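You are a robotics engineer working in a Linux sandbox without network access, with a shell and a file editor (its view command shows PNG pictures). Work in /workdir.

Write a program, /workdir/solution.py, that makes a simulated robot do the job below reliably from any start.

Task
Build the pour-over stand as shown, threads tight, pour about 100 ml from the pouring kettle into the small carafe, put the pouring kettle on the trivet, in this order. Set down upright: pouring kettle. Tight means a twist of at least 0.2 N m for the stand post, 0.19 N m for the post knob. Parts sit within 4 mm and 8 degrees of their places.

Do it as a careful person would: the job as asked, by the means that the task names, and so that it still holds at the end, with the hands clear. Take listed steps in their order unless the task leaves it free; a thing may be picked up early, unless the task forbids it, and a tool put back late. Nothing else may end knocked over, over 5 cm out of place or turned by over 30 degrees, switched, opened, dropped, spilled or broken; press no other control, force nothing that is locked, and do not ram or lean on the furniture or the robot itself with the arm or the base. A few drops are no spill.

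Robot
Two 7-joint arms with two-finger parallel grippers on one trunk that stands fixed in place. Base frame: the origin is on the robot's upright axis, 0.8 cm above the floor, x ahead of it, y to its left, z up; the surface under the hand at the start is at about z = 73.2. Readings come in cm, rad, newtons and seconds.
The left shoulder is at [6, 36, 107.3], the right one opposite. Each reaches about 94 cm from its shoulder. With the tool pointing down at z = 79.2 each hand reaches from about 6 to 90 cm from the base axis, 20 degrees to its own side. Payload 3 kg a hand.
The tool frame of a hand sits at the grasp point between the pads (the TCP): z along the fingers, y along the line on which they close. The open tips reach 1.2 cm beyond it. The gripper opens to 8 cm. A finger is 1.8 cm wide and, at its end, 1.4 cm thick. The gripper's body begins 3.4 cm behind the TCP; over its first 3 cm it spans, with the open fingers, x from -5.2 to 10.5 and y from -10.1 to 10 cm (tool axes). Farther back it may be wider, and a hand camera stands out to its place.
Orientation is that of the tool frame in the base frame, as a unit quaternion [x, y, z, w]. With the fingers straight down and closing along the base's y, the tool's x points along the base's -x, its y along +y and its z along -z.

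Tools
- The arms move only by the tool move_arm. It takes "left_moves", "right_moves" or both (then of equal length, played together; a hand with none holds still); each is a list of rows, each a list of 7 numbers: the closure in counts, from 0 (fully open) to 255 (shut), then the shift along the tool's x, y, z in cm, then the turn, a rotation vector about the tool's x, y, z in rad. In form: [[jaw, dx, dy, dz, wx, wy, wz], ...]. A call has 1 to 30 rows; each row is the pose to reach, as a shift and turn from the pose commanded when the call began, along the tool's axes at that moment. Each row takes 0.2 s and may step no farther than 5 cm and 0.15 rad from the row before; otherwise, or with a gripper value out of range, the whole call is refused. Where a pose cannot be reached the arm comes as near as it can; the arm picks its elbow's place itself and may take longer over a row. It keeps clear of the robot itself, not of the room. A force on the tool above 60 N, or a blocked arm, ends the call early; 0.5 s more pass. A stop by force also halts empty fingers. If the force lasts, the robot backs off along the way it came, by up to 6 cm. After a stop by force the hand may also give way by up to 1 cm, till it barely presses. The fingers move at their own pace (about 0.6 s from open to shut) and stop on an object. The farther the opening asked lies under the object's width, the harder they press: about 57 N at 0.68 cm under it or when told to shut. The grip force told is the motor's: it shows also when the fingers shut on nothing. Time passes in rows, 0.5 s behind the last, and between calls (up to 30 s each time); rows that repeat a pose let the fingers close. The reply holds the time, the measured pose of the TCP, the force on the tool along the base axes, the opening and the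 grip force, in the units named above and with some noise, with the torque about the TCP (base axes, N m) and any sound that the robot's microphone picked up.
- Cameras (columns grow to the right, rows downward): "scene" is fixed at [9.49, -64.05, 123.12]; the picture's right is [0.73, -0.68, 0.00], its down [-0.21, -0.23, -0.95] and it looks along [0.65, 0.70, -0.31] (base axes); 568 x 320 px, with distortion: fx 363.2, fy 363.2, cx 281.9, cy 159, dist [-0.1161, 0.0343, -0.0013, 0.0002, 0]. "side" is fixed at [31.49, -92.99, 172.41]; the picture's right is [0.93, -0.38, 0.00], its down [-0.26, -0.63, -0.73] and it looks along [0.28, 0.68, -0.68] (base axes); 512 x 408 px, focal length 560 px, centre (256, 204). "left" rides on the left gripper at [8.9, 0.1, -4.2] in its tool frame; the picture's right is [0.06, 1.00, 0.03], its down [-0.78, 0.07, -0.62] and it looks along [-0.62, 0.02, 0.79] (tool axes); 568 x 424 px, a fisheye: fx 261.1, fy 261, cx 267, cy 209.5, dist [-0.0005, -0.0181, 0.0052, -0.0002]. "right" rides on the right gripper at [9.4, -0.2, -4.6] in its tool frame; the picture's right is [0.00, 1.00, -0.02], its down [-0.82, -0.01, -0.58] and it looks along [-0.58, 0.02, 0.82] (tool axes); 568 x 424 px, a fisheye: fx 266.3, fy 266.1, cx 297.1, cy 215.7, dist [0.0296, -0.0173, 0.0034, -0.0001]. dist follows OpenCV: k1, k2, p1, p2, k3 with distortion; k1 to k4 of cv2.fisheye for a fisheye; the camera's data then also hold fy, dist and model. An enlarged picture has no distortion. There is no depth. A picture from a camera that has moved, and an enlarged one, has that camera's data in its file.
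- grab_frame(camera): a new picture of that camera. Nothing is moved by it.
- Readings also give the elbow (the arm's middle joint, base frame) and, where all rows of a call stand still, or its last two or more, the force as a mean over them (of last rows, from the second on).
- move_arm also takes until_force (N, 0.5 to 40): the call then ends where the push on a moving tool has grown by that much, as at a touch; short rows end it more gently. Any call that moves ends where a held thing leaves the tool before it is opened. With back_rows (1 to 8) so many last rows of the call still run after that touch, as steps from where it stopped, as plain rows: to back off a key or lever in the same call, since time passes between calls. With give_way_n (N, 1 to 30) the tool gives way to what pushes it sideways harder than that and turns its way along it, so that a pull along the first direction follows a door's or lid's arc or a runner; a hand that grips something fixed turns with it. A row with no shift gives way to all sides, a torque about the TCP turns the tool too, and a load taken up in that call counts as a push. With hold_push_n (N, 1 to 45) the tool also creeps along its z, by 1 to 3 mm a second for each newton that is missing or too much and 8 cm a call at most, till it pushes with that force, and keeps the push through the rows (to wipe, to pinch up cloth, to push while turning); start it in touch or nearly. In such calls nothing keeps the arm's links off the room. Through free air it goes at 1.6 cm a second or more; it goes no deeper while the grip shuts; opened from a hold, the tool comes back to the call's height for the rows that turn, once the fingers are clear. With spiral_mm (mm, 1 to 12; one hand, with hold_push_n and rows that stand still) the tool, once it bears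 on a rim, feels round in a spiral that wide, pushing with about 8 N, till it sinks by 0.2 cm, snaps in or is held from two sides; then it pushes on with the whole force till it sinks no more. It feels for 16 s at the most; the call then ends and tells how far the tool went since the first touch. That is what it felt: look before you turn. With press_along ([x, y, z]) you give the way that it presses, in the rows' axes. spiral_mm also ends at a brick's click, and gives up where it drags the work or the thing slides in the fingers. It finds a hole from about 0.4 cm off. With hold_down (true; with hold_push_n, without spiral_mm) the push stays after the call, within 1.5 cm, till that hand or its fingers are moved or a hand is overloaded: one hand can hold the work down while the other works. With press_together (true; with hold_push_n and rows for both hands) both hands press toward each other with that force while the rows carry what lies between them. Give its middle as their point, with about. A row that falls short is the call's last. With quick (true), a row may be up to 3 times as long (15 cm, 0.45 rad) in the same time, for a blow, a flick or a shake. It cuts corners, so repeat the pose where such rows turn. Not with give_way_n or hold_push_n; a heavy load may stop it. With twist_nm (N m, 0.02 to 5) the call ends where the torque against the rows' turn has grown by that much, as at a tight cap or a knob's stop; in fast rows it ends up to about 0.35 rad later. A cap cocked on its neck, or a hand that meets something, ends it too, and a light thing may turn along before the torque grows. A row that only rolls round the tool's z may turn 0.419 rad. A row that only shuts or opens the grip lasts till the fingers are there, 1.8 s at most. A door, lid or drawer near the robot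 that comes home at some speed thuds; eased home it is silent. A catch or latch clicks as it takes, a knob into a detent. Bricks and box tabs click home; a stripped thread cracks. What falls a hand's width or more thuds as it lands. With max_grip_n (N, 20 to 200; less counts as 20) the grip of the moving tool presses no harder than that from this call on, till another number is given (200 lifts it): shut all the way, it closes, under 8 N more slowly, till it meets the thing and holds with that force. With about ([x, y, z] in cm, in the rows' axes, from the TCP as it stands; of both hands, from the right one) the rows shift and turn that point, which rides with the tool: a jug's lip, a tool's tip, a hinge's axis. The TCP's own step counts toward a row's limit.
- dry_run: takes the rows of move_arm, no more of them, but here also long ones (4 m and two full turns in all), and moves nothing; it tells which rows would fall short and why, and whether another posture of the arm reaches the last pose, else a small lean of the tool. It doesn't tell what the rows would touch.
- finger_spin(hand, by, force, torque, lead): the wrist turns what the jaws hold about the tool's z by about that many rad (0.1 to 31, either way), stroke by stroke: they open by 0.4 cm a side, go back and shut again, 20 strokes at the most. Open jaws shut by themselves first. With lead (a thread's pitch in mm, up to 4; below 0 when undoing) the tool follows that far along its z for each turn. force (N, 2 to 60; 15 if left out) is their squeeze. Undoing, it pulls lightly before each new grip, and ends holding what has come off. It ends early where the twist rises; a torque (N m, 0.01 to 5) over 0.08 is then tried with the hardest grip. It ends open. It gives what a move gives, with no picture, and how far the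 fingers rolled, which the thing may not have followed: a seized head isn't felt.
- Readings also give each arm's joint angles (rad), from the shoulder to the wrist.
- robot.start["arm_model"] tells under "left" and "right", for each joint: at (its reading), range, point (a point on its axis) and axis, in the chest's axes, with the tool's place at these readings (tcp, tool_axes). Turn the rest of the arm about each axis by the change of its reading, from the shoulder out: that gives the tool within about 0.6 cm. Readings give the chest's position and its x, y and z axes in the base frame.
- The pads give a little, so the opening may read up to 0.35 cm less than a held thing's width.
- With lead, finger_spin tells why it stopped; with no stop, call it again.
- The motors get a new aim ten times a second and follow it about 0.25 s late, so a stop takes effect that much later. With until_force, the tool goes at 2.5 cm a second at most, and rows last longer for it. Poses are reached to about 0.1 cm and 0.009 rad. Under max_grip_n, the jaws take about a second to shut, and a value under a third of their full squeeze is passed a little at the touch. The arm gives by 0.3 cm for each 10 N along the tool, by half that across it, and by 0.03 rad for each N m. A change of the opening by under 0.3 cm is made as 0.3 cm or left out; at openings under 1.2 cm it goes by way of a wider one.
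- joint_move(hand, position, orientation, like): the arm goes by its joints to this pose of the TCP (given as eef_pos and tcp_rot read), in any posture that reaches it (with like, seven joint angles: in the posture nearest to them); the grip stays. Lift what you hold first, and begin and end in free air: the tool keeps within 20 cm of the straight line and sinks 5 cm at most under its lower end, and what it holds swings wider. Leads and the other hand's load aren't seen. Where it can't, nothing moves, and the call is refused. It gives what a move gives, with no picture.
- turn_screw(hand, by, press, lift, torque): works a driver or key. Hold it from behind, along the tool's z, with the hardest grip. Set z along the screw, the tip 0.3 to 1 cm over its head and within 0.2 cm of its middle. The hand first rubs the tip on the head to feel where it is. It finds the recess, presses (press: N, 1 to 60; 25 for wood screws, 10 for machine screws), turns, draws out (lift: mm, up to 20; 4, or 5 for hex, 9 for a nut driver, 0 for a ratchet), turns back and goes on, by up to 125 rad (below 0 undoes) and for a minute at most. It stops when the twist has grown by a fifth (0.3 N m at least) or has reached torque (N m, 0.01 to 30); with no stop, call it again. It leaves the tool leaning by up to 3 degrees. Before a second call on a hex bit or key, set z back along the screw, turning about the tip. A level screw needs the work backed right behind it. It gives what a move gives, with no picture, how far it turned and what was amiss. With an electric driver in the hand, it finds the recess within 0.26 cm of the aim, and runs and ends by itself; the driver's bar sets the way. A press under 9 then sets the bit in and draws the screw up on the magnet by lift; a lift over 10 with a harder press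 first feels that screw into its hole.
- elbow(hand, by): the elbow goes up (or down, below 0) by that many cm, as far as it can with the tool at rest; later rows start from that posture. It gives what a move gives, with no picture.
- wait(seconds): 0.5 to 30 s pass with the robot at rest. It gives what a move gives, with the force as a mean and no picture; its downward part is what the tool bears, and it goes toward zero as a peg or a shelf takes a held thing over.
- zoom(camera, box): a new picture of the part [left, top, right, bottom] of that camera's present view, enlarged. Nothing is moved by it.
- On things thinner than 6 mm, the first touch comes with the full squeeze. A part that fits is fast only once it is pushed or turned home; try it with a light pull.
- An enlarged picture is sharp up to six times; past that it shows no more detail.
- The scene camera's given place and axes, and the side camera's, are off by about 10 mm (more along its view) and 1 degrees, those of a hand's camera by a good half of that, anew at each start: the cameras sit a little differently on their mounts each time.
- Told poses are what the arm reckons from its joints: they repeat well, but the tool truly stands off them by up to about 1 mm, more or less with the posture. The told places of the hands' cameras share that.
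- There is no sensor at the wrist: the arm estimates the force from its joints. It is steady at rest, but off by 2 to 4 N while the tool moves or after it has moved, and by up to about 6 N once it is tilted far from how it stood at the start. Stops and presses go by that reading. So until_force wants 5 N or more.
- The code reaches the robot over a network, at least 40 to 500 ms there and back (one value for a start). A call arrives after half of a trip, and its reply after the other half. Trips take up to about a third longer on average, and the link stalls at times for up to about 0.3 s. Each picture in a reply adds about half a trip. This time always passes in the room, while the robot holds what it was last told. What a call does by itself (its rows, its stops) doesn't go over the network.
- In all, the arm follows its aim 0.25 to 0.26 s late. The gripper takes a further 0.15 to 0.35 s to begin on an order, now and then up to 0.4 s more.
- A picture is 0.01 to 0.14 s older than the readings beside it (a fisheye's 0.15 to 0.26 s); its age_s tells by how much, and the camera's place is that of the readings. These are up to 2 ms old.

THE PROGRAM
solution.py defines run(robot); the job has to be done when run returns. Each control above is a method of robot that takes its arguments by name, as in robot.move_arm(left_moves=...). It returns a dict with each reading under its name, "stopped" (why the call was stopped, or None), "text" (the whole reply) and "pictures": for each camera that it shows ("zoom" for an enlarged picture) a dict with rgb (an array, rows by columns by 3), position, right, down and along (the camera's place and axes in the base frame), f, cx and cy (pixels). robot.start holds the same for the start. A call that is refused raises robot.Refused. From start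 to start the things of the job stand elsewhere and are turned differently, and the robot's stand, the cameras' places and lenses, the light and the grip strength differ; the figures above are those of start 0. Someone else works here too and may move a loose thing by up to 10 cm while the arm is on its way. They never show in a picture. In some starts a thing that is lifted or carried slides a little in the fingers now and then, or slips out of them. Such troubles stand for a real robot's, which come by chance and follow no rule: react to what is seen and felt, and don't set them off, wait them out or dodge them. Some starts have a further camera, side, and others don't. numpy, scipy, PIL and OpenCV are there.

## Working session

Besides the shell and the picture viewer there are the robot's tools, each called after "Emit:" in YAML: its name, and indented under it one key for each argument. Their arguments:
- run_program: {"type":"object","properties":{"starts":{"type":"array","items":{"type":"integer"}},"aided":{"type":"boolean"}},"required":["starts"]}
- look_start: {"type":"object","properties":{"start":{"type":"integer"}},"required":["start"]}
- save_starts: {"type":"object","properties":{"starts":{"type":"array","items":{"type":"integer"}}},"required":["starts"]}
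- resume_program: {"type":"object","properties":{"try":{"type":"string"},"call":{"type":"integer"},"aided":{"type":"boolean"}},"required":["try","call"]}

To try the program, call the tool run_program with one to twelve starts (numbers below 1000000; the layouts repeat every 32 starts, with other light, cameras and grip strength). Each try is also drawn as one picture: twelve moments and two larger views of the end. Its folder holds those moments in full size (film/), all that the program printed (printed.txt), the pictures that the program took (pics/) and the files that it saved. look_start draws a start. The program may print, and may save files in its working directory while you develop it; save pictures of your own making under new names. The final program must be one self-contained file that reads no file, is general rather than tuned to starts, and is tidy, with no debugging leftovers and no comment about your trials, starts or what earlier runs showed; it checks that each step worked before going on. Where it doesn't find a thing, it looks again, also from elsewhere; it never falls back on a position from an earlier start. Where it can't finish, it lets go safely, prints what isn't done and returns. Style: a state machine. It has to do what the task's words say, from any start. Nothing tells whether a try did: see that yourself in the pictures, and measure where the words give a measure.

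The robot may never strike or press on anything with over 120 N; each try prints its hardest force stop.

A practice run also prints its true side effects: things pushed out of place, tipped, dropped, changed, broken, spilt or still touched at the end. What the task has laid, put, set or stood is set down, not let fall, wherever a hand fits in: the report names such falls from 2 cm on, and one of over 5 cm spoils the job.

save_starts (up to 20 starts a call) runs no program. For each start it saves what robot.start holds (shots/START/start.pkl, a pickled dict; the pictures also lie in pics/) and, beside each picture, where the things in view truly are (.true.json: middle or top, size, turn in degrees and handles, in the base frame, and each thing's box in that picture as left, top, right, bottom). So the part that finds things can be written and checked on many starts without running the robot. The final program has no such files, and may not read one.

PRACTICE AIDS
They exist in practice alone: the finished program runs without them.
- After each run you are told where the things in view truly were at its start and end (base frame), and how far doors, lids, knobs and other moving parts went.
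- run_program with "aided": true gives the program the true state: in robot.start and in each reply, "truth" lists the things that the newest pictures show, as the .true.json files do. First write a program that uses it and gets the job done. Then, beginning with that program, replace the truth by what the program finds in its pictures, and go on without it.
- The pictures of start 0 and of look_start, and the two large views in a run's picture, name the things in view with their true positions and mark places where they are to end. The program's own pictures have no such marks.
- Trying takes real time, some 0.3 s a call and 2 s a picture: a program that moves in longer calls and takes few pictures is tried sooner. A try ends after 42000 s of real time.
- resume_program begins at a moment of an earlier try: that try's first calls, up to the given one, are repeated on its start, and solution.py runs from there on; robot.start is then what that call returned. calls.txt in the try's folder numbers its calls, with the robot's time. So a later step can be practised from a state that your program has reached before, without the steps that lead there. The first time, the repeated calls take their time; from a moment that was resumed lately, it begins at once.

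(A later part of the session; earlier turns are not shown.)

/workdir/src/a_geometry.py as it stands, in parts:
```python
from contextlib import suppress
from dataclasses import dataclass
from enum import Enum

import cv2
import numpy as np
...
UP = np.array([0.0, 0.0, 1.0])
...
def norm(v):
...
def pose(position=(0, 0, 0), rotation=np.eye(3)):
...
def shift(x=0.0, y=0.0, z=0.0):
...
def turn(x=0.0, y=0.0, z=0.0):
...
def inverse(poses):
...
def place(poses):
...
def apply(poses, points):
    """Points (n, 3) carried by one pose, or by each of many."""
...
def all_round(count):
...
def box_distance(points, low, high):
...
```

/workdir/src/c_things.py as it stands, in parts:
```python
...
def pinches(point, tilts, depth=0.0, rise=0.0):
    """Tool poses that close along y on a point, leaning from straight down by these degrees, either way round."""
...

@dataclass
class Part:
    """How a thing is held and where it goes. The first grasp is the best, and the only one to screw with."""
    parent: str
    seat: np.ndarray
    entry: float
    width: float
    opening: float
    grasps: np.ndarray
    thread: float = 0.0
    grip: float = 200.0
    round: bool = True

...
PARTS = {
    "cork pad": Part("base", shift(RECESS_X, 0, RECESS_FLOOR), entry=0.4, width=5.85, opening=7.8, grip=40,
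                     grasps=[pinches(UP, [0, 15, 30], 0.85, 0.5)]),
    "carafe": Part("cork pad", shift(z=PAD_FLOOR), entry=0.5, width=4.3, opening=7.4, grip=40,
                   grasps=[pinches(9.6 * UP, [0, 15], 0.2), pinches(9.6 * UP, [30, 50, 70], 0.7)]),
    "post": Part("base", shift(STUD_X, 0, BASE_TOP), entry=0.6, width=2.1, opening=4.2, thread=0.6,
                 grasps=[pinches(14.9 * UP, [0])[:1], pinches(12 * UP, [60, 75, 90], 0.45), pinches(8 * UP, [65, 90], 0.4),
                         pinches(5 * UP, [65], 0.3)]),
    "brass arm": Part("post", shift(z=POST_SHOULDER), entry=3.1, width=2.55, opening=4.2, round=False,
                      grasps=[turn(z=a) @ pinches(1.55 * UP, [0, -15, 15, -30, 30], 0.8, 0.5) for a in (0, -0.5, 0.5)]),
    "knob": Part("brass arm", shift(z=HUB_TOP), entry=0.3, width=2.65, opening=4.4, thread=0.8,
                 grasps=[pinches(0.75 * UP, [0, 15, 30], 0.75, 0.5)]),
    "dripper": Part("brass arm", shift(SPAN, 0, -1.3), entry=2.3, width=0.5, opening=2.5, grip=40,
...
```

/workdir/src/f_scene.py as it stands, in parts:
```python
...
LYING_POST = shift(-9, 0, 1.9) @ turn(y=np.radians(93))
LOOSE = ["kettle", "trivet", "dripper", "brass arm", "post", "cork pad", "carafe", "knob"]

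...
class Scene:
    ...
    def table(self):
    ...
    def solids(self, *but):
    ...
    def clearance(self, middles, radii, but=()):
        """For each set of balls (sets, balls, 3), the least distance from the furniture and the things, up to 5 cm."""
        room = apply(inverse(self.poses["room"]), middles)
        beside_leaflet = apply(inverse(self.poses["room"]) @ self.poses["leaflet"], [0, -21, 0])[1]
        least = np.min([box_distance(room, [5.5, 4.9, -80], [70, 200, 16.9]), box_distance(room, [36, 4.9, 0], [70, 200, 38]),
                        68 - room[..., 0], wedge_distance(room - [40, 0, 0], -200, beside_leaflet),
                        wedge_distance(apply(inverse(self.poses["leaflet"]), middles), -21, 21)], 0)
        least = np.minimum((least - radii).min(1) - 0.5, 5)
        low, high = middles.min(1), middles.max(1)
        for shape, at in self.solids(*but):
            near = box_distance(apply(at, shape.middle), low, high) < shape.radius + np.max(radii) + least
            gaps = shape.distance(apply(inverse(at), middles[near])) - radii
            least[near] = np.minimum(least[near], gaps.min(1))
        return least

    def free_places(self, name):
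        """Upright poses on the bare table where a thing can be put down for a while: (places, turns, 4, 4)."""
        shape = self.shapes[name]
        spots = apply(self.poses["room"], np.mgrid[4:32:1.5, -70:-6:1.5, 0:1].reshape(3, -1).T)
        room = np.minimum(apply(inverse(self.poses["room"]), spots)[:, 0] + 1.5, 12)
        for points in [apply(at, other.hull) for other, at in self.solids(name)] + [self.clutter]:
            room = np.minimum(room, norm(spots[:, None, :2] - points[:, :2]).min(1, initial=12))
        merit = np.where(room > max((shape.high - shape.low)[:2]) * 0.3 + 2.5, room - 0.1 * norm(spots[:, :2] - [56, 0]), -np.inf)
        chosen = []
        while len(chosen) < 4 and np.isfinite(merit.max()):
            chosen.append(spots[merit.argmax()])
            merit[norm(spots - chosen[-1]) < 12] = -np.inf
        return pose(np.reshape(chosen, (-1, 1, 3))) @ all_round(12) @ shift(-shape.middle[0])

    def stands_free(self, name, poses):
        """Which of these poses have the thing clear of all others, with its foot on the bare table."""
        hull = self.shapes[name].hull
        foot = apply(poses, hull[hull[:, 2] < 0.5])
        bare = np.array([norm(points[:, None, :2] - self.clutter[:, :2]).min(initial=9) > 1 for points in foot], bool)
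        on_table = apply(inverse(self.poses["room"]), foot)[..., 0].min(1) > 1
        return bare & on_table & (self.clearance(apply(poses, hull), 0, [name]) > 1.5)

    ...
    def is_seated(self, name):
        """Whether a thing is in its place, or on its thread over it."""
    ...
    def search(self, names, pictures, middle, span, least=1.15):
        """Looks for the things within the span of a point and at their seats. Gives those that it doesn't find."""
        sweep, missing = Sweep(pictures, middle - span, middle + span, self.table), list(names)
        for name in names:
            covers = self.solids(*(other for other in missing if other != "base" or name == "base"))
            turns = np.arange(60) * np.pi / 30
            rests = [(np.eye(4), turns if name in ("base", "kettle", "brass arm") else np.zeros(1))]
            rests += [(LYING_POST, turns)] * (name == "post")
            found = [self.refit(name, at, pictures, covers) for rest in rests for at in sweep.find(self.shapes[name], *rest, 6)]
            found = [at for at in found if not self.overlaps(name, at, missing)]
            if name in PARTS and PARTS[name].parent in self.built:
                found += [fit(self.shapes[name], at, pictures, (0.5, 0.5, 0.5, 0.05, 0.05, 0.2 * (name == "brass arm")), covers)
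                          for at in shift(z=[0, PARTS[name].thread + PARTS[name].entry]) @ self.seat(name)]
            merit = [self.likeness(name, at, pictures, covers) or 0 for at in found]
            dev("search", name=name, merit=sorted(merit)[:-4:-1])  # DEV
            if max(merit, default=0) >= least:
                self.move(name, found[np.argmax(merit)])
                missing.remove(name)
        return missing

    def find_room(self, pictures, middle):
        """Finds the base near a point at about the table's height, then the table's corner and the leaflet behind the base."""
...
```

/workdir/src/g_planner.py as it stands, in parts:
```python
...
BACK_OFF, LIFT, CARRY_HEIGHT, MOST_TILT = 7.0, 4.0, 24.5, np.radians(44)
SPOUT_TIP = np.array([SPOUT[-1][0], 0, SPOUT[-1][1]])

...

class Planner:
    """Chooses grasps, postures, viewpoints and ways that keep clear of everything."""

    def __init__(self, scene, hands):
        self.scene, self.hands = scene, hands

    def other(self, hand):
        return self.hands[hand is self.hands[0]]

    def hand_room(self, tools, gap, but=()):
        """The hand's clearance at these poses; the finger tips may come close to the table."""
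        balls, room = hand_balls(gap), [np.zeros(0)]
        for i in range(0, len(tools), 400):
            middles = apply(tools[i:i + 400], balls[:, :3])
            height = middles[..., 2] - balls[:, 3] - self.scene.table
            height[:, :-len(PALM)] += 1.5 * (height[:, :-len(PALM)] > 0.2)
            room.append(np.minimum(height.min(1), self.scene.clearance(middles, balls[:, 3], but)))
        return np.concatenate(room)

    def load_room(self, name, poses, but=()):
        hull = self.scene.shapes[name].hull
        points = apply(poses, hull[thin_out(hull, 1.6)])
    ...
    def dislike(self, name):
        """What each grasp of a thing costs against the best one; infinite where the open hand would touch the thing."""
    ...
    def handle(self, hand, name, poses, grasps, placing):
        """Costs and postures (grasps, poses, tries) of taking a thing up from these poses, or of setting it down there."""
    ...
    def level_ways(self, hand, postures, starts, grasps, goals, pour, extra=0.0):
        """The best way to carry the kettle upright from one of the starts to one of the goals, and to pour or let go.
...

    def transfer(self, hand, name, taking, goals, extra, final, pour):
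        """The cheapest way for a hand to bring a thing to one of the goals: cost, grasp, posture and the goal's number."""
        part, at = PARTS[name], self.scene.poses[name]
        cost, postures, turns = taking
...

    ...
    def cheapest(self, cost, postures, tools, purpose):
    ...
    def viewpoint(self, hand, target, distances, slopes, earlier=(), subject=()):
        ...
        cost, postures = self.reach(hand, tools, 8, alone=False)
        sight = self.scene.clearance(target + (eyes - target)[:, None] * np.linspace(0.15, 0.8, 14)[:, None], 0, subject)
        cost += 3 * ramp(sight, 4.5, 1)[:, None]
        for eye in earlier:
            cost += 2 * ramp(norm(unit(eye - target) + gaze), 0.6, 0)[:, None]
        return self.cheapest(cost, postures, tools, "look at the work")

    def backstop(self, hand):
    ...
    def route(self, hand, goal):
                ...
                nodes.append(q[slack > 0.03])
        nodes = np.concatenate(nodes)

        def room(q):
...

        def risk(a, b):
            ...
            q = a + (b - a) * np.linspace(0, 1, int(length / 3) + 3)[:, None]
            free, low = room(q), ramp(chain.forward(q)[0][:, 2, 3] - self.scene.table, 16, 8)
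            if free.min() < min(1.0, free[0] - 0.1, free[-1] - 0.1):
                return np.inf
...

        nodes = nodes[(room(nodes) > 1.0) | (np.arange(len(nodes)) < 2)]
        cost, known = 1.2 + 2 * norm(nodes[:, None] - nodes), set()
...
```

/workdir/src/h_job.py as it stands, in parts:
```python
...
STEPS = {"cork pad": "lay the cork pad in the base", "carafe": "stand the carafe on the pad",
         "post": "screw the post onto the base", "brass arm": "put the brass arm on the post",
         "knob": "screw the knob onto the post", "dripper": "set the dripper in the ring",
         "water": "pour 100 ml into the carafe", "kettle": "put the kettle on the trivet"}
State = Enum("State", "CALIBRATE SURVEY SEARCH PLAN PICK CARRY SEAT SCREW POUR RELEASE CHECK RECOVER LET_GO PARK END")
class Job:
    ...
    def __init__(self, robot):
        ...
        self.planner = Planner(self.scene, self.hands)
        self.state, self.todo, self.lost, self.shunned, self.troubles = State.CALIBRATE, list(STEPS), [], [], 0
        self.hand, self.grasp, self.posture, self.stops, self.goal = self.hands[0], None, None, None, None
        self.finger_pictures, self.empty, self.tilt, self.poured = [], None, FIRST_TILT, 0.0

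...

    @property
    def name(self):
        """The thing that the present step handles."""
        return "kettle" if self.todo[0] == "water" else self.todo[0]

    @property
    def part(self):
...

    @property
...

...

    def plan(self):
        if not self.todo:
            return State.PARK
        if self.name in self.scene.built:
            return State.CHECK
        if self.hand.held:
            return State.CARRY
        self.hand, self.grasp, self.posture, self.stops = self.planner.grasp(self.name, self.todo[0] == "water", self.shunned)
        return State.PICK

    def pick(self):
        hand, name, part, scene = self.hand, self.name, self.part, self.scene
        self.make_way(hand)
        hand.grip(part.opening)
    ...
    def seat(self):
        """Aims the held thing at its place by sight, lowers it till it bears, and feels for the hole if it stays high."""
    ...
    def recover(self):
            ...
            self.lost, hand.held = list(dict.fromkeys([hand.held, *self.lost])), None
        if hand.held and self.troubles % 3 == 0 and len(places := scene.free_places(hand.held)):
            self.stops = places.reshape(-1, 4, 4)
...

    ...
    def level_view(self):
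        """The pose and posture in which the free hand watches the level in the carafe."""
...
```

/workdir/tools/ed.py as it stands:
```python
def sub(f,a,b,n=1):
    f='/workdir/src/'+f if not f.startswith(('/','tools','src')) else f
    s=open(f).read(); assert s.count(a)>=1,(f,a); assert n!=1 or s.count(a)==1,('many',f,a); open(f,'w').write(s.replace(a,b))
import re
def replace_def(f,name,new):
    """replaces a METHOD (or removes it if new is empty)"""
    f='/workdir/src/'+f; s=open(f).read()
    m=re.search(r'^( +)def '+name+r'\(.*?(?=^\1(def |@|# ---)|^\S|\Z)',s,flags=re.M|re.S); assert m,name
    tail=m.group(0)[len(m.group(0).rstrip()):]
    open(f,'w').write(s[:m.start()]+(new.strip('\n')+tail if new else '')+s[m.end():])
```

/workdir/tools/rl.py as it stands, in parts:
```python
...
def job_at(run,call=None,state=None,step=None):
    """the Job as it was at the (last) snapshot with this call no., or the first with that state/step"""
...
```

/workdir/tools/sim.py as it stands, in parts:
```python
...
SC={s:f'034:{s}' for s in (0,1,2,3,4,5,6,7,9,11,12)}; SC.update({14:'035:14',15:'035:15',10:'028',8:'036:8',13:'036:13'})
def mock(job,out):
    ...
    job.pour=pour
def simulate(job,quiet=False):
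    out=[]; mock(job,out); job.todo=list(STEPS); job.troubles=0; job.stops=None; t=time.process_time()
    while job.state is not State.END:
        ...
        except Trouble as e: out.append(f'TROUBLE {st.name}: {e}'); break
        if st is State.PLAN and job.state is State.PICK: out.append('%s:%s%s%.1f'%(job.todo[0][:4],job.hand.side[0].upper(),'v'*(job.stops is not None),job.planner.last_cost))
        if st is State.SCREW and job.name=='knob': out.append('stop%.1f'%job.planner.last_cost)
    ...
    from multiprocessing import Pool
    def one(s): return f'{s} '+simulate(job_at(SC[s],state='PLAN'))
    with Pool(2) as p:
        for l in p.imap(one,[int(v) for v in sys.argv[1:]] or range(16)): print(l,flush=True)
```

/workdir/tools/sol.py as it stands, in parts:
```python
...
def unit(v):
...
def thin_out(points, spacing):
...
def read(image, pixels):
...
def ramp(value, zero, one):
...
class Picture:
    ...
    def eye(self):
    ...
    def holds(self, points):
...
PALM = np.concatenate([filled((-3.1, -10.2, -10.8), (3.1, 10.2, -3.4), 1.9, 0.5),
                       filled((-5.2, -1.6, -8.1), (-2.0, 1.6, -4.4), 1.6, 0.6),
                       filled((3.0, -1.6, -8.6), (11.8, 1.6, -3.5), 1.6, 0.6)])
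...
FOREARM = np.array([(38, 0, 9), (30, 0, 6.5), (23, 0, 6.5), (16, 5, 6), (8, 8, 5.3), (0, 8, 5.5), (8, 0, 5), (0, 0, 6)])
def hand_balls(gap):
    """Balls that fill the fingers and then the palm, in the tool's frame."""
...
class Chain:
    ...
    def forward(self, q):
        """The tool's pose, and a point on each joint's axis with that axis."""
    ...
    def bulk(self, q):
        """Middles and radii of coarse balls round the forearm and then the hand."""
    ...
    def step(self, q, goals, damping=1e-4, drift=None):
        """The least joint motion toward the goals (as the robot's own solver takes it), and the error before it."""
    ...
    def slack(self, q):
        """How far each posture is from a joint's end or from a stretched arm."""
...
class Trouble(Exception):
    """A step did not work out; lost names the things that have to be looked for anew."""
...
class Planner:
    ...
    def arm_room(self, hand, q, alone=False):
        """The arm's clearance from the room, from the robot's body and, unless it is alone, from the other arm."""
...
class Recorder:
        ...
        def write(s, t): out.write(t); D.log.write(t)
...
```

View /workdir/tmp/a.png

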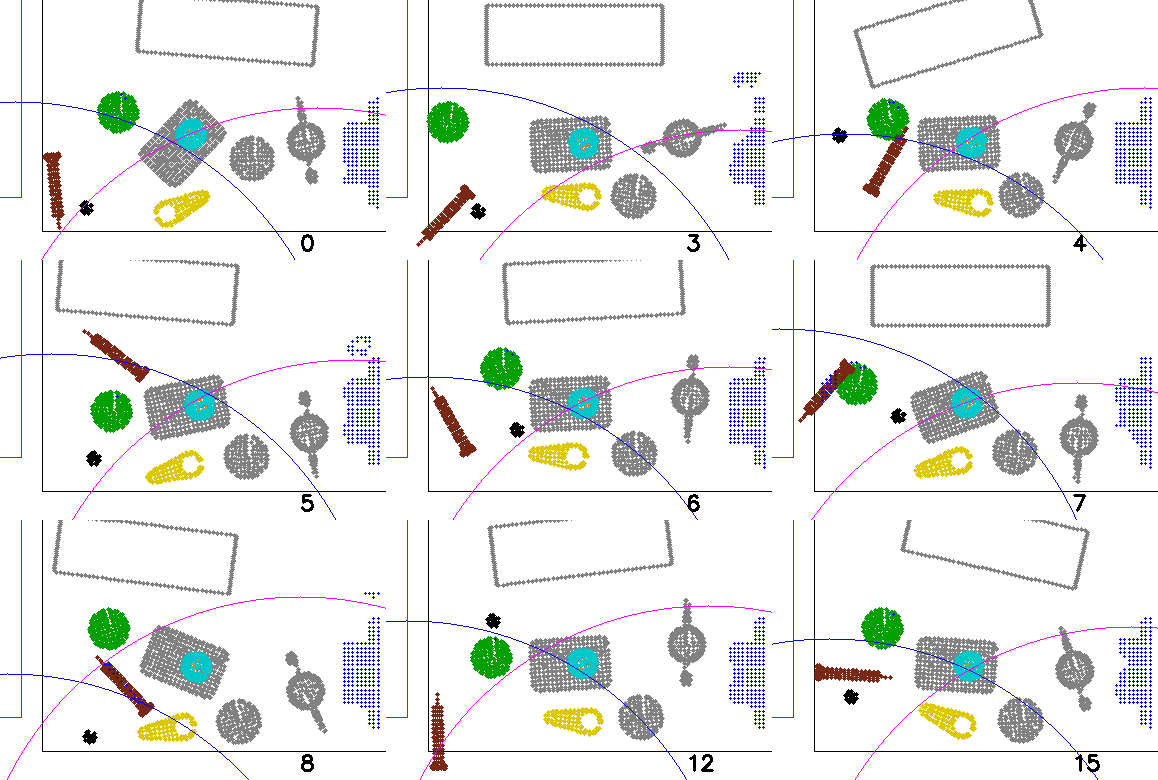

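```bash
cd /workdir && PYTHONPATH=tools python - <<'E'
from ed import *
# --- grasps
sub('c_things.py','''pinches(UP, [0, 15, 30], 0.85, 0.5)''','''pinches(UP, [0, 15, 30, 45], 0.85, 0.5)''')
sub('c_things.py','''pinches(0.75 * UP, [0, 15, 30], 0.75, 0.5)''','''pinches(0.75 * UP, [0, 15, 30, 45], 0.75, 0.7)''')
sub('c_things.py','''opening=4.2, thread=0.6,
                 grasps=[pinches(14.9 * UP, [0])[:1], pinches(12 * UP, [60, 75, 90], 0.45), pinches(8 * UP, [65, 90], 0.4),
                         pinches(5 * UP, [65], 0.3)]),''','''opening=3.6, thread=0.6,
                 grasps=[pinches(14.9 * UP, [0])[:1]] + [pinches(z * UP, [45, 60, 75, 90, 110, 130], 0.2 + z / 30)
                                                         for z in (3, 6.5, 10, 13.5)]),''')
sub('c_things.py','''pinches(1.55 * UP, [0, -15, 15, -30, 30], 0.8, 0.5)''','''pinches(1.55 * UP, [0, -15, 15, -30, 30], 0.8, 0.5)''')
# --- scene
sub('f_scene.py','''        least = np.min([box_distance(room, [5.5, 4.9, -80], [70, 200, 16.9]), box_distance(room, [36, 4.9, 0], [70, 200, 38]),
                        68 - room[..., 0],''','''        least = np.min([*(box_distance(room, *box) for box in COUNTER), 68 - room[..., 0],
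                       ''')
sub('f_scene.py','''LOOSE = [''','''COUNTER = [((8, 4.9, -80), (70, 200, 16.9)), ((5.5, 8.5, -80), (8, 200, 13)), ((36, 4.9, 0), (70, 200, 38))]
LOOSE = [''')
replace_def('f_scene.py','free_places','''
    def free_places(self, name):
        """Poses on the bare table in which a thing can be put down for a while: (places, turns, 4, 4)."""
        spots = apply(self.poses["room"], np.mgrid[4:32:1.5, -70:-6:1.5, 0:1].reshape(3, -1).T)
        room = np.minimum(apply(inverse(self.poses["room"]), spots)[:, 0] + 3, 11)
        room = np.minimum(room, -2 - apply(inverse(self.poses["room"]), spots)[:, 1])
        for points in [apply(at, other.hull) for other, at in self.solids(name)] + [self.clutter]:
            room = np.minimum(room, norm(spots[:, None, :2] - points[:, :2]).min(1, initial=11))
        merit, chosen = np.where(room > 3.5, room - 0.1 * norm(spots[:, :2] - [56, 0]), -np.inf), []
        while len(chosen) < 6 and np.isfinite(merit.max()):
            chosen.append(spots[merit.argmax()])
            merit[norm(spots - chosen[-1]) < 10] = -np.inf
        spots, is_round = pose(np.reshape(chosen, (-1, 1, 3))), PARTS[name].round
        rests = all_round(1 if is_round else 12) @ shift(-self.shapes[name].middle[0])
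        if abs(self.poses.get(name, np.eye(4))[2, 2]) < 0.5:
            rests = np.concatenate([rests, all_round(8) @ LYING_POST])
        poses = (spots @ rests).reshape(-1, 4, 4)
        return poses[[self.stands_free(name, at) for at in poses], None] @ all_round(12 if is_round else 1)
''')
replace_def('f_scene.py','stands_free','''
    def stands_free(self, name, at):
        """Whether the thing would be clear of all others, with its foot on the bare table."""
        hull = apply(at, self.shapes[name].hull)
        foot = hull[hull[:, 2] < self.table + 0.8]
        return (norm(foot[:, None, :2] - self.clutter[:, :2]).min(initial=9) > 1 and self.clearance(hull[None], 0, [name])[0] > 1.5
                and np.all(apply(inverse(self.poses["room"]), foot)[:, :2] * [1, -1] > 1))

    def foreseen(self, name):
        """The scene as it will be when it is this thing's turn."""
        later = self.without()
        for other in list(PARTS)[:list(PARTS).index(name)]:
            later.poses[other] = later.seat(other)
        later.built = ["base", *list(PARTS)[:list(PARTS).index(name)]]
        return later

    def without(self, *names):
        scene = copy(self)
        scene.poses = {name: at for name, at in self.poses.items() if name not in names}
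        return scene
''')
sub('a_geometry.py','from dataclasses','from copy import copy\nfrom dataclasses')
sub('f_scene.py','''                missing.remove(name)
''','''                missing.remove(name)
                hull = apply(self.poses[name], self.shapes[name].hull)
                self.clutter = self.clutter[norm(self.clutter[:, None, :2] - hull[:, :2]).min(1) > 1.5]
''')
# --- planner
replace_def('g_planner.py','hand_room','''
    def hand_room(self, tools, gap, but=()):
        """The hand's clearance at these poses; the finger tips may come close to the table."""
        balls = hand_balls(gap)
        height = tools[:, 2, :3] @ balls[:, :3].T + tools[:, 2, 3:] - balls[:, 3] - self.scene.table
        height[:, :-len(PALM)] += 1.5 * (height[:, :-len(PALM)] > 0.2)
        room = height.min(1)
        above = np.flatnonzero(room > 0)
        for some in np.split(above, range(200, len(above), 200)):
            room[some] = np.minimum(room[some], self.scene.clearance(apply(tools[some], balls[:, :3]), balls[:, 3], but))
        return room
''')
replace_def('g_planner.py','transfer','''
    def taking(self, name):
        """Costs and postures (hands, grasps, turns, tries) of taking a thing up from where it is."""
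        poses = self.scene.poses[name] @ all_round(24 if PARTS[name].round else 1)
        cost, postures = map(np.array, zip(*(self.handle(hand, name, poses, PARTS[name].grasps, False) for hand in self.hands)))
        for hand, posture in self.shunned:
            cost[self.hands.index(hand)] += 3.0 * (norm(postures[self.hands.index(hand)] - posture) < 0.6)
        return cost + self.dislike(name)[:, None, None], postures
''')
replace_def('g_planner.py','setting','''
    def setting(self, name, places, final):
        """The costs (hands, grasps, places) of setting a thing down, in the best of each place's turns."""
        part = PARTS[name]
        count = 1 if final and part.thread else len(part.grasps)
        cost = np.full((2, len(part.grasps), len(places)), np.inf)
        for its_cost, hand in zip(cost, self.hands):
            tries = self.handle(hand, name, places.reshape(-1, 4, 4), part.grasps[:count], final)[0]
            its_cost[:count] = tries.reshape(count, *places.shape[:2], 6).min((2, 3))
        return cost

    def transfers(self, name, taking, places, extra, final, pour=False):
        """For each hand, the cheapest errand that brings a thing to one of the places, which have these extra costs."""
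        part, at, errands = PARTS[name], self.scene.poses[name], []
        setting = [None] * 2 if name == "kettle" else self.setting(name, places, final)
        for hand, cost, postures, then in zip(self.hands, *taking, setting):
            if not np.isfinite(cost).any() or not len(places):
                continue
            if name == "kettle":
                g, t, k = np.unravel_index(np.argsort(cost, None), cost.shape)
                unlike = np.sort(np.unique(np.c_[g, np.round(postures[g, t, k] / 2)], axis=0, return_index=True)[1])
                g, t, k = (v[unlike][np.isfinite(cost[g, t, k][unlike])][:20] for v in (g, t, k))
                total, i, goal, _ = self.level_ways(hand, postures[g, t, k], np.tile(at, (len(g), 1, 1)), part.grasps[g],
                                                    places[:, 0], pour, cost[g, t, k, None] + extra)
                g, t, k = g[i], t[i], k[i]
            else:
                totals = cost[..., None] + (then + extra)[:, None, None]
                total, (g, t, k, goal) = totals.min(), np.unravel_index(totals.argmin(), totals.shape)
            grasp = all_round(cost.shape[1])[t] @ part.grasps[g]
            errands.append(Errand(total, name, hand, grasp, postures[g, t, k], None if final else places[goal]))
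        return errands
''')
replace_def('g_planner.py','grasp','''
    def errands(self, name, pour=False, aside=False, away_from=None):
        """Ways to bring a thing to its seat, or to a place on the table from where that will be easier."""
        later, taking = self.within(self.scene.foreseen(name)), self.taking(name)
        goals = later.goals(name, pour)[:, None]
        errands = [] if aside else self.transfers(name, taking, goals, 0.0, True, pour)
        if np.isfinite(taking[0]).any() and all(errand.cost > 8 for errand in errands) and not later.scene.is_seated(name):
            places = self.scene.free_places(name)
            there, finish = later.setting(name, places, False), later.setting(name, goals[::3], True).min(2)
            for _ in range(2):
                onward = (there + (self.dislike(name) + finish)[..., None]).min((0, 1)) + 3
                finish = np.minimum(finish, (there + onward).min(2, initial=np.inf))
            if away_from:
                hull = apply(self.scene.poses[away_from], self.scene.shapes[away_from].hull)
                onward += 20 * ramp(norm(place(places[:, :1]) - hull).min(1), 18, 8) ** 2
            errands += self.transfers(name, taking, places, onward, False)
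        return [errand for errand in errands if np.isfinite(errand.cost)]

    def hardship(self, name, scene):
        return self.within(scene).taking(name)[0].min()

    def next_errand(self, name, pour):
        """What to do next for this thing's step. A thing that the stand would shut in, or one in the way, is set aside first."""
        scene = self.scene
        loose = [other for other in PARTS if other not in scene.built and other != "kettle"]

        def shut_in(other):
            bare = scene.without(*(each for each in loose if each != other))
            then = self.hardship(other, bare.foreseen(other))
            return then > HARD and self.hardship(other, bare) < then - 2

        for wanted in [other for other in loose if other != name and shut_in(other)] + [name]:
            errands, hardship = self.errands(wanted, pour, wanted != name), self.hardship(wanted, scene)
            if hardship > HARD and not scene.is_seated(wanted):
                others = [other for other in loose if other != wanted]
                for group in [*combinations(others, 1), *combinations(others, 2)]:
                    if self.hardship(wanted, scene.without(*group)) < hardship - 2:
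                        if asides := sum((self.errands(other, False, True, wanted) for other in group), []):
                            errands = asides
                            break
            if errands:
                self.last_cost = min(errand.cost for errand in errands)  # DEV
                return min(errands, key=lambda errand: errand.cost)
        raise Trouble(f"no way was found to take the {name}", name)
''')
sub('g_planner.py','''    def __init__(self, scene, hands):
        self.scene, self.hands = scene, hands
''','''    def __init__(self, scene, hands):
        self.scene, self.hands, self.shunned = scene, hands, []

    def within(self, scene):
        return Planner(scene, self.hands)
''')
sub('g_planner.py','''class Planner:''','''@dataclass
class Errand:
    """Which hand takes which thing and how; stops are the poses in which it may be put down, if not at its seat."""
    cost: float
    name: str
    hand: Hand
    grasp: np.ndarray
    posture: np.ndarray
    stops: np.ndarray = None


class Planner:''')
sub('g_planner.py','''SPOUT_TIP =''','''HARD = 5.0
SPOUT_TIP =''')
sub('a_geometry.py','from enum import Enum\n','from enum import Enum\nfrom itertools import combinations\n')
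# --- job
sub('h_job.py','''        self.state, self.todo, self.lost, self.shunned, self.troubles = State.CALIBRATE, list(STEPS), [], [], 0
        self.hand, self.grasp, self.posture, self.stops, self.goal = self.hands[0], None, None, None, None
''','''        self.state, self.todo, self.lost, self.troubles = State.CALIBRATE, list(STEPS), [], 0
        self.name, self.hand = self.todo[0], self.hands[0]
        self.grasp = self.posture = self.stops = self.goal = None
''')
sub('h_job.py','''    @property
    def name(self):
        """The thing that the present step handles."""
        return "kettle" if self.todo[0] == "water" else self.todo[0]

''','')
replace_def('h_job.py','plan','''
    def plan(self):
        if not self.todo:
            return State.PARK
        if self.hand.held:
            return State.CARRY
        self.name = "kettle" if self.todo[0] == "water" else self.todo[0]
        if self.name in self.scene.built:
            return State.CHECK
        errand = self.planner.next_errand(self.name, self.todo[0] == "water")
        self.name, self.hand, self.grasp, self.posture, self.stops = errand[1:]
        return State.PICK
''')
sub('g_planner.py','''@dataclass
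class Errand:''','''class Errand(NamedTuple):''')
sub('g_planner.py','    stops: np.ndarray = None','    stops: np.ndarray')
sub('a_geometry.py','import combinations\n','import combinations\nfrom typing import NamedTuple\n')
sub('h_job.py','self.shunned','self.planner.shunned',0)
sub('tools/sim.py','(job.todo[0][:4],','(job.name[:4],')
E
python tools/build.py dev; cd tools; time python sim.py
```

```text
1869 lines
0 cork:R2.5 cara:R2.0 post:Rv8.1 post:R1.6 bras:R2.6 knob:L2.1 stop2.3 drip:L1.7 kett:R2.7 view1.0 | swing 133 cpu 16
1 cork:L2.4 cara:L2.3 post:Lv8.4 post:L1.7 bras:L1.8 knob:L2.1 stop2.4 drip:L1.7 kett:L3.1 view1.0 | swing 125 cpu 15
2 cara:Lv6.2 cork:L5.3 cara:R1.6 post:Rv15.4 post:Rv8.0 post:R1.7 bras:L1.7 knob:L2.1 stop3.1 drip:L1.7 kett:R2.8 view1.1 | swing 152 cpu 31
3 cork:L4.0 cara:L1.6 post:Lv18.0 post:Lv10.4 post:L1.6 bras:L2.5 knob:L2.1 stop2.8 drip:L1.8 kett:L3.9 view1.0 | swing 120 cpu 23
4 cork:R2.3 cara:L2.1 post:Lv14.9 post:Lv8.5 post:L2.0 bras:L2.8 knob:L4.0 stop3.1 drip:L1.7 kett:R2.8 view1.0 | swing 126 cpu 17
5 cork:L2.1 cara:L1.9 drip:Rv6.7 post:Lv11.3 post:L1.7 bras:L1.7 knob:L2.1 stop2.8 drip:R1.8 kett:R2.8 TROUBLE POUR: no free way was found for the left arm | swing 132 cpu 25
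6 cork:R2.2 cara:L2.2 post:Lv14.1 post:L1.7 bras:L2.1 knob:Lv7.7 knob:L2.3 stop2.9 drip:L1.7 kett:R3.7 view1.1 | swing 136 cpu 16
7 cork:L2.0 cara:L1.6 drip:Lv6.9 post:Lv19.1 post:Lv11.3 post:L1.9 bras:R2.8 knob:Lv10.3 knob:L2.1 stop2.7 drip:L1.7 kett:R3.0 TROUBLE POUR: no free way was found for the left arm | swing 151 cpu 30
8 cork:R2.3 cara:R1.6 post:Rv11.6 post:R1.7 bras:R1.7 knob:R2.1 stop3.1 drip:R2.2 kett:R2.6 TROUBLE POUR: no free way was found for the left arm | swing 107 cpu 15
9 cork:R2.0 cara:R1.8 post:Rv8.2 post:R1.6 bras:R1.7 knob:R2.1 stop3.1 drip:R1.9 kett:R3.6 view1.1 | swing 120 cpu 17
10 cork:L1.8 cara:L1.5 post:Lv9.5 post:L1.6 bras:L1.7 knob:L2.1 stop2.8 drip:L1.8 kett:L1.9 view1.0 | swing 114 cpu 17
11 knob:Lv7.7 cork:L2.4 cara:L1.7 post:Lv8.6 post:L1.6 bras:L2.0 knob:L2.1 stop2.9 drip:L1.8 kett:L2.0 view1.0 | swing 148 cpu 18
12 cork:L2.9 cara:R1.6 post:Lv11.8 post:R1.6 bras:R2.5 drip:Lv6.5 knob:Lv7.7 knob:L2.1 stop2.9 drip:L1.7 kett:R2.6 TROUBLE POUR: no free way was found for the left arm | swing 171 cpu 19
13 cork:L3.0 cara:L2.0 post:Lv8.4 post:L1.7 bras:L1.7 knob:Lv11.3 knob:L2.2 stop2.9 drip:L2.0 TROUBLE PLAN: no way was found to take the kettle | swing 115 cpu 15
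14 cork:R1.8 cara:L2.0 post:Lv8.5 post:L1.9 bras:L4.3 knob:L2.5 stop2.6 drip:L1.7 kett:R2.2 view1.0 | swing 130 cpu 18
15 cork:L2.4 cara:L2.8 post:Lv14.5 post:L1.7 bras:L2.9 knob:L2.2 stop2.7 drip:L1.7 kett:R2.7 TROUBLE POUR: no free way was found for the left arm | swing 131 cpu 14
real	2m38.130s
user	5m11.199s
sys	0m0.400s
```

```bash
cd /workdir
cd tools; cat >> sim.py <<'E'
E
python - <<'E'
import re
s=open('sim.py').read()
s=s.replace("def simulate(job,quiet=False):\n    out=[]; mock(job,out); job.todo=list(STEPS);","def simulate(job,first='cork pad'):\n    out=[]; mock(job,out); job.todo=list(STEPS)[list(STEPS).index(first):]; job.scene=job.planner.scene=job.scene.foreseen(first.replace('water','kettle'));")
s=s.replace("def one(s): return f'{s} '+simulate(job_at(SC[s],state='PLAN'))","first=[a for a in sys.argv[1:] if not a.isdigit()]\n    def one(s): return f'{s} '+simulate(job_at(SC[s],state='PLAN'),*first)").replace("[int(v) for v in sys.argv[1:]]","[int(v) for v in sys.argv[1:] if v.isdigit()]")
open('sim.py','w').write(s)
E
cat > /workdir/tmp/t.py <<'E'
import sys; sys.path.insert(0,'/workdir/tools')
from top import *
def one(s):
    job=job_at(SC[s],state='PLAN'); r=simulate(job,'water')
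    if 'POUR' not in r: return f'{s} {r}'
    pl,h=job.planner,job.helper; tool,q=job.level_view(); qq=np.linspace(h.q,q,12); T=h.chain.forward(qq)[0]
    return f'{s} {r}\n q {h.q} -> {q} tool {place(tool)} z {tool[:3,2]} other {place(job.hand.tool)}\n hand {pl.hand_room(T,8).round(1)}\n arm {pl.arm_room(h,qq).round(1)}'
from multiprocessing import Pool
with Pool(2) as p: print(*p.map(one,[5,7,8,12,15]),sep='\n')
E
python /workdir/tmp/t.py
```

```text
5 kett:R2.8 TROUBLE POUR: no free way was found for the left arm | swing 4 cpu 1
 q [-0.57 -0.5   0.01  1.8   0.    1.7  -1.9 ] -> [ 1.1   0.85 -0.01  1.34 -1.16  1.44 -2.34] tool [ 53.94 -18.04  93.37] z [ 0.75  0.53 -0.39] other [ 77.03 -16.15 103.16]
 hand [5.  5.  5.  5.  5.  5.  5.  5.  5.  4.2 5.  5. ]
 arm [ 5.   5.   5.   5.   5.   5.   5.   2.3 -2.9 -0.4  1.   5. ]
7 kett:R3.0 TROUBLE POUR: no free way was found for the left arm | swing 8 cpu 1
 q [-0.55 -0.5  -0.    1.8  -0.    1.7  -2.  ] -> [ 1.08  0.84 -0.01  1.38 -1.18  1.42 -2.32] tool [ 54.54 -17.01  92.77] z [ 0.75  0.53 -0.39] other [ 77.91 -15.15 103.63]
 hand [5.  5.  5.  5.  5.  5.  5.  5.  5.  4.6 5.  5. ]
 arm [ 5.   5.   5.   5.   5.   5.   5.   1.9 -3.  -0.1  1.5  5. ]
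8 kett:R2.6 TROUBLE POUR: no free way was found for the left arm | swing 7 cpu 1
 q [-0.53 -0.5  -0.01  1.8  -0.01  1.7  -1.99] -> [ 1.3   0.86 -0.45  1.36 -0.5   0.64  1.42] tool [ 55.86 -27.31  93.96] z [ 0.67 -0.   -0.74] other [ 66.4   -9.54 102.48]
 hand [5.  5.  5.  5.  5.  5.  5.  5.  5.  5.  3.9 5. ]
 arm [ 5.   5.   5.   5.   5.   5.   2.4 -1.3 -4.3 -3.9 -1.9  2.6]
12 kett:R2.6 TROUBLE POUR: no free way was found for the left arm | swing 3 cpu 1
 q [-0.56 -0.5   0.01  1.8   0.01  1.7  -1.64] -> [ 1.15  0.98  0.    1.55 -1.61  1.5  -0.61] tool [ 51.02 -16.25  83.2 ] z [ 0.94  0.34 -0.04] other [ 53.48 -14.01 103.21]
 hand [ 5.   5.   5.   5.   5.   5.   5.   5.   5.  -2.   4.5  3.6]
 arm [ 5.   5.   5.   5.   5.   5.   5.   1.8 -3.  -2.7 -0.   2.6]
15 kett:R2.7 view1.1 | swing 21 cpu 1
```

```bash
cd /workdir && PYTHONPATH=tools python - <<'E'
from ed import *
replace_def('g_planner.py','arm_room','''
    def other_room(self, hand, middles, radii):
        """For each set of balls, the distance from the other arm and what it holds."""
        other = self.other(hand)
        (theirs,), sizes = other.chain.bulk(other.q[None])
        if other.held:
            hull = self.scene.shapes[other.held].hull
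            load = apply(other.tool @ other.hold, hull[thin_out(hull, 6)])
            theirs, sizes = np.r_[theirs, load], np.r_[sizes, np.ones(len(load))]
        return (norm(middles[:, :, None] - theirs) - radii[:, None] - sizes).min((1, 2))

    def arm_room(self, hand, q, alone=False):
        """The arm's clearance from the room, from the robot's body and, unless it is alone, from the other arm."""
        middles, radii = hand.chain.bulk(q)
        arm, size = middles[:, :len(FOREARM) + 3], radii[:len(FOREARM) + 3] + 0.5
        room = np.min([self.scene.clearance(arm, size), (arm[..., 2] - size).min(1) - self.scene.table,
                       (box_distance(middles[:, 2:], [-20, -44, 0], [15, 44, 118]) - radii[2:]).min(1)], 0)
        return room if alone else np.minimum(room, self.other_room(hand, middles, radii) / 2)
''')
sub('g_planner.py','''        sight = self.scene.clearance(target + (eyes - target)[:, None] * np.linspace(0.15, 0.8, 14)[:, None], 0, subject)
        cost += 3 * ramp(sight, 4.5, 1)[:, None]
        for eye in earlier:
            cost += 2 * ramp(norm(unit(eye - target) + gaze), 0.6, 0)[:, None]
        return self.cheapest(cost, postures, tools, "look at the work")
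''','''        lines = target + (eyes - target)[:, None] * np.linspace(0.15, 0.8, 14)[:, None]
        sight = np.minimum(self.scene.clearance(lines, 0, subject), self.other_room(hand, lines, np.zeros(1)) + 2)
        cost += 3 * ramp(sight, 4.5, 1)[:, None]
        for eye in earlier:
            cost += 2 * ramp(norm(unit(eye - target) + gaze), 0.6, 0)[:, None]
        if (possible := np.isfinite(cost)).any():
            on_the_way = [self.arm_room(hand, hand.q + (postures[possible] - hand.q) * share) for share in (0.3, 0.5, 0.7, 0.85)]
            cost[possible] += 2 * ramp(np.min(on_the_way, 0), 4, -2)
        return self.cheapest(cost, postures, tools, "look at the work")
''')
sub('g_planner.py','''        nodes = np.concatenate(nodes)
''','''        nodes.append(np.linspace(*ends, 60) + self.chance.normal(0, 0.4, (60, 7)))
        nodes = np.concatenate(nodes)
''')
sub('g_planner.py','''            free, low = room(q), ramp(chain.forward(q)[0][:, 2, 3] - self.scene.table, 16, 8)
''','''            if room(q[2::4]).min() < -1:
                return np.inf
            free, low = room(q), ramp(chain.forward(q)[0][:, 2, 3] - self.scene.table, 16, 8)
''')
sub('g_planner.py','''nodes[(room(nodes) > 1.0) | (np''','''nodes[(room(nodes) > 1.0) & (chain.slack(nodes) > 0.03) | (np''')
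sub('g_planner.py','''self.scene, self.hands, self.shunned = scene, hands, []''','''self.scene, self.hands, self.shunned, self.chance = scene, hands, [], np.random.default_rng(0)''')
E
python tools/build.py dev; cd tools; time python sim.py water
cat > /workdir/tmp/t.py <<'E'
import sys; sys.path.insert(0,'/workdir/tools')
from top import *
job=job_at(SC[13],state='PLAN'); r=simulate(job,'water'); pl=job.planner
print(pl.dislike('kettle')); print(pl.taking('kettle')[0].min((2,3)))
at=job.scene.poses['kettle']; T=at@PARTS['kettle'].grasps
print(pl.hand_room(T,4.4,['kettle'])); print(norm(apply(T,[0,0,-21])-job.hands[1].chain.points[0])); print(place(T)[0])
E
python /workdir/tmp/t.py
```

```text
1878 lines
0 kett:R2.6 view1.0 | swing 19 cpu 1
1 kett:L3.1 view1.0 | swing 25 cpu 1
2 kett:R2.8 view1.1 | swing 22 cpu 1
3 kett:L3.9 view1.0 | swing 23 cpu 2
4 kett:R2.8 view1.1 | swing 18 cpu 1
5 kett:R2.8 view1.1 | swing 25 cpu 1
6 kett:R3.7 view1.1 [ARMS 0.3] | swing 25 cpu 1
7 kett:R3.0 view1.1 | swing 30 cpu 1
8 kett:R2.6 view1.5 | swing 26 cpu 2
9 kett:R3.5 view1.1 | swing 22 cpu 2
10 kett:L2.0 view1.0 | swing 28 cpu 1
11 kett:L2.0 view1.0 | swing 25 cpu 1
12 kett:R2.6 view1.3 | swing 22 cpu 1
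13 TROUBLE PLAN: no way was found to take the kettle | swing 0 cpu 0
14 kett:R2.2 view1.0 | swing 33 cpu 1
15 kett:R2.7 view1.1 | swing 21 cpu 1
[0.   0.42 0.   0.42 0.42 0.82 1.2  0.42 0.82  inf  inf 0.96  inf 0.96 0.97 0.62 0.97 0.62 0.97 0.62 0.97 0.62  inf 0.96  inf 0.96]
[[inf inf inf inf inf inf inf inf inf inf inf inf inf inf inf inf inf inf inf inf inf inf inf inf inf inf]
 [inf inf inf inf inf inf inf inf inf inf inf inf inf inf inf inf inf inf inf inf inf inf inf inf inf inf]]
[-0.24 -3.54  0.63 -1.73 -2.69 -0.32  2.93  3.72  5.    5.    3.45  2.08  3.45  2.08  2.8  -0.31  4.16  2.14  0.26 -2.9   5.    3.62  2.13 -0.51  4.53  2.4 ]
[102.18 106.66 102.18 106.66  96.27  89.39  82.28  96.27  89.39  82.28  83.88  87.96  83.88  87.96  86.09  93.12  86.09  93.12  87.5   96.32  87.5   96.32  86.39  93.81  86.39  93.81]
[ 91.62 -30.35  81.03]
real	0m10.405s
user	0m20.032s
sys	0m0.188s
```

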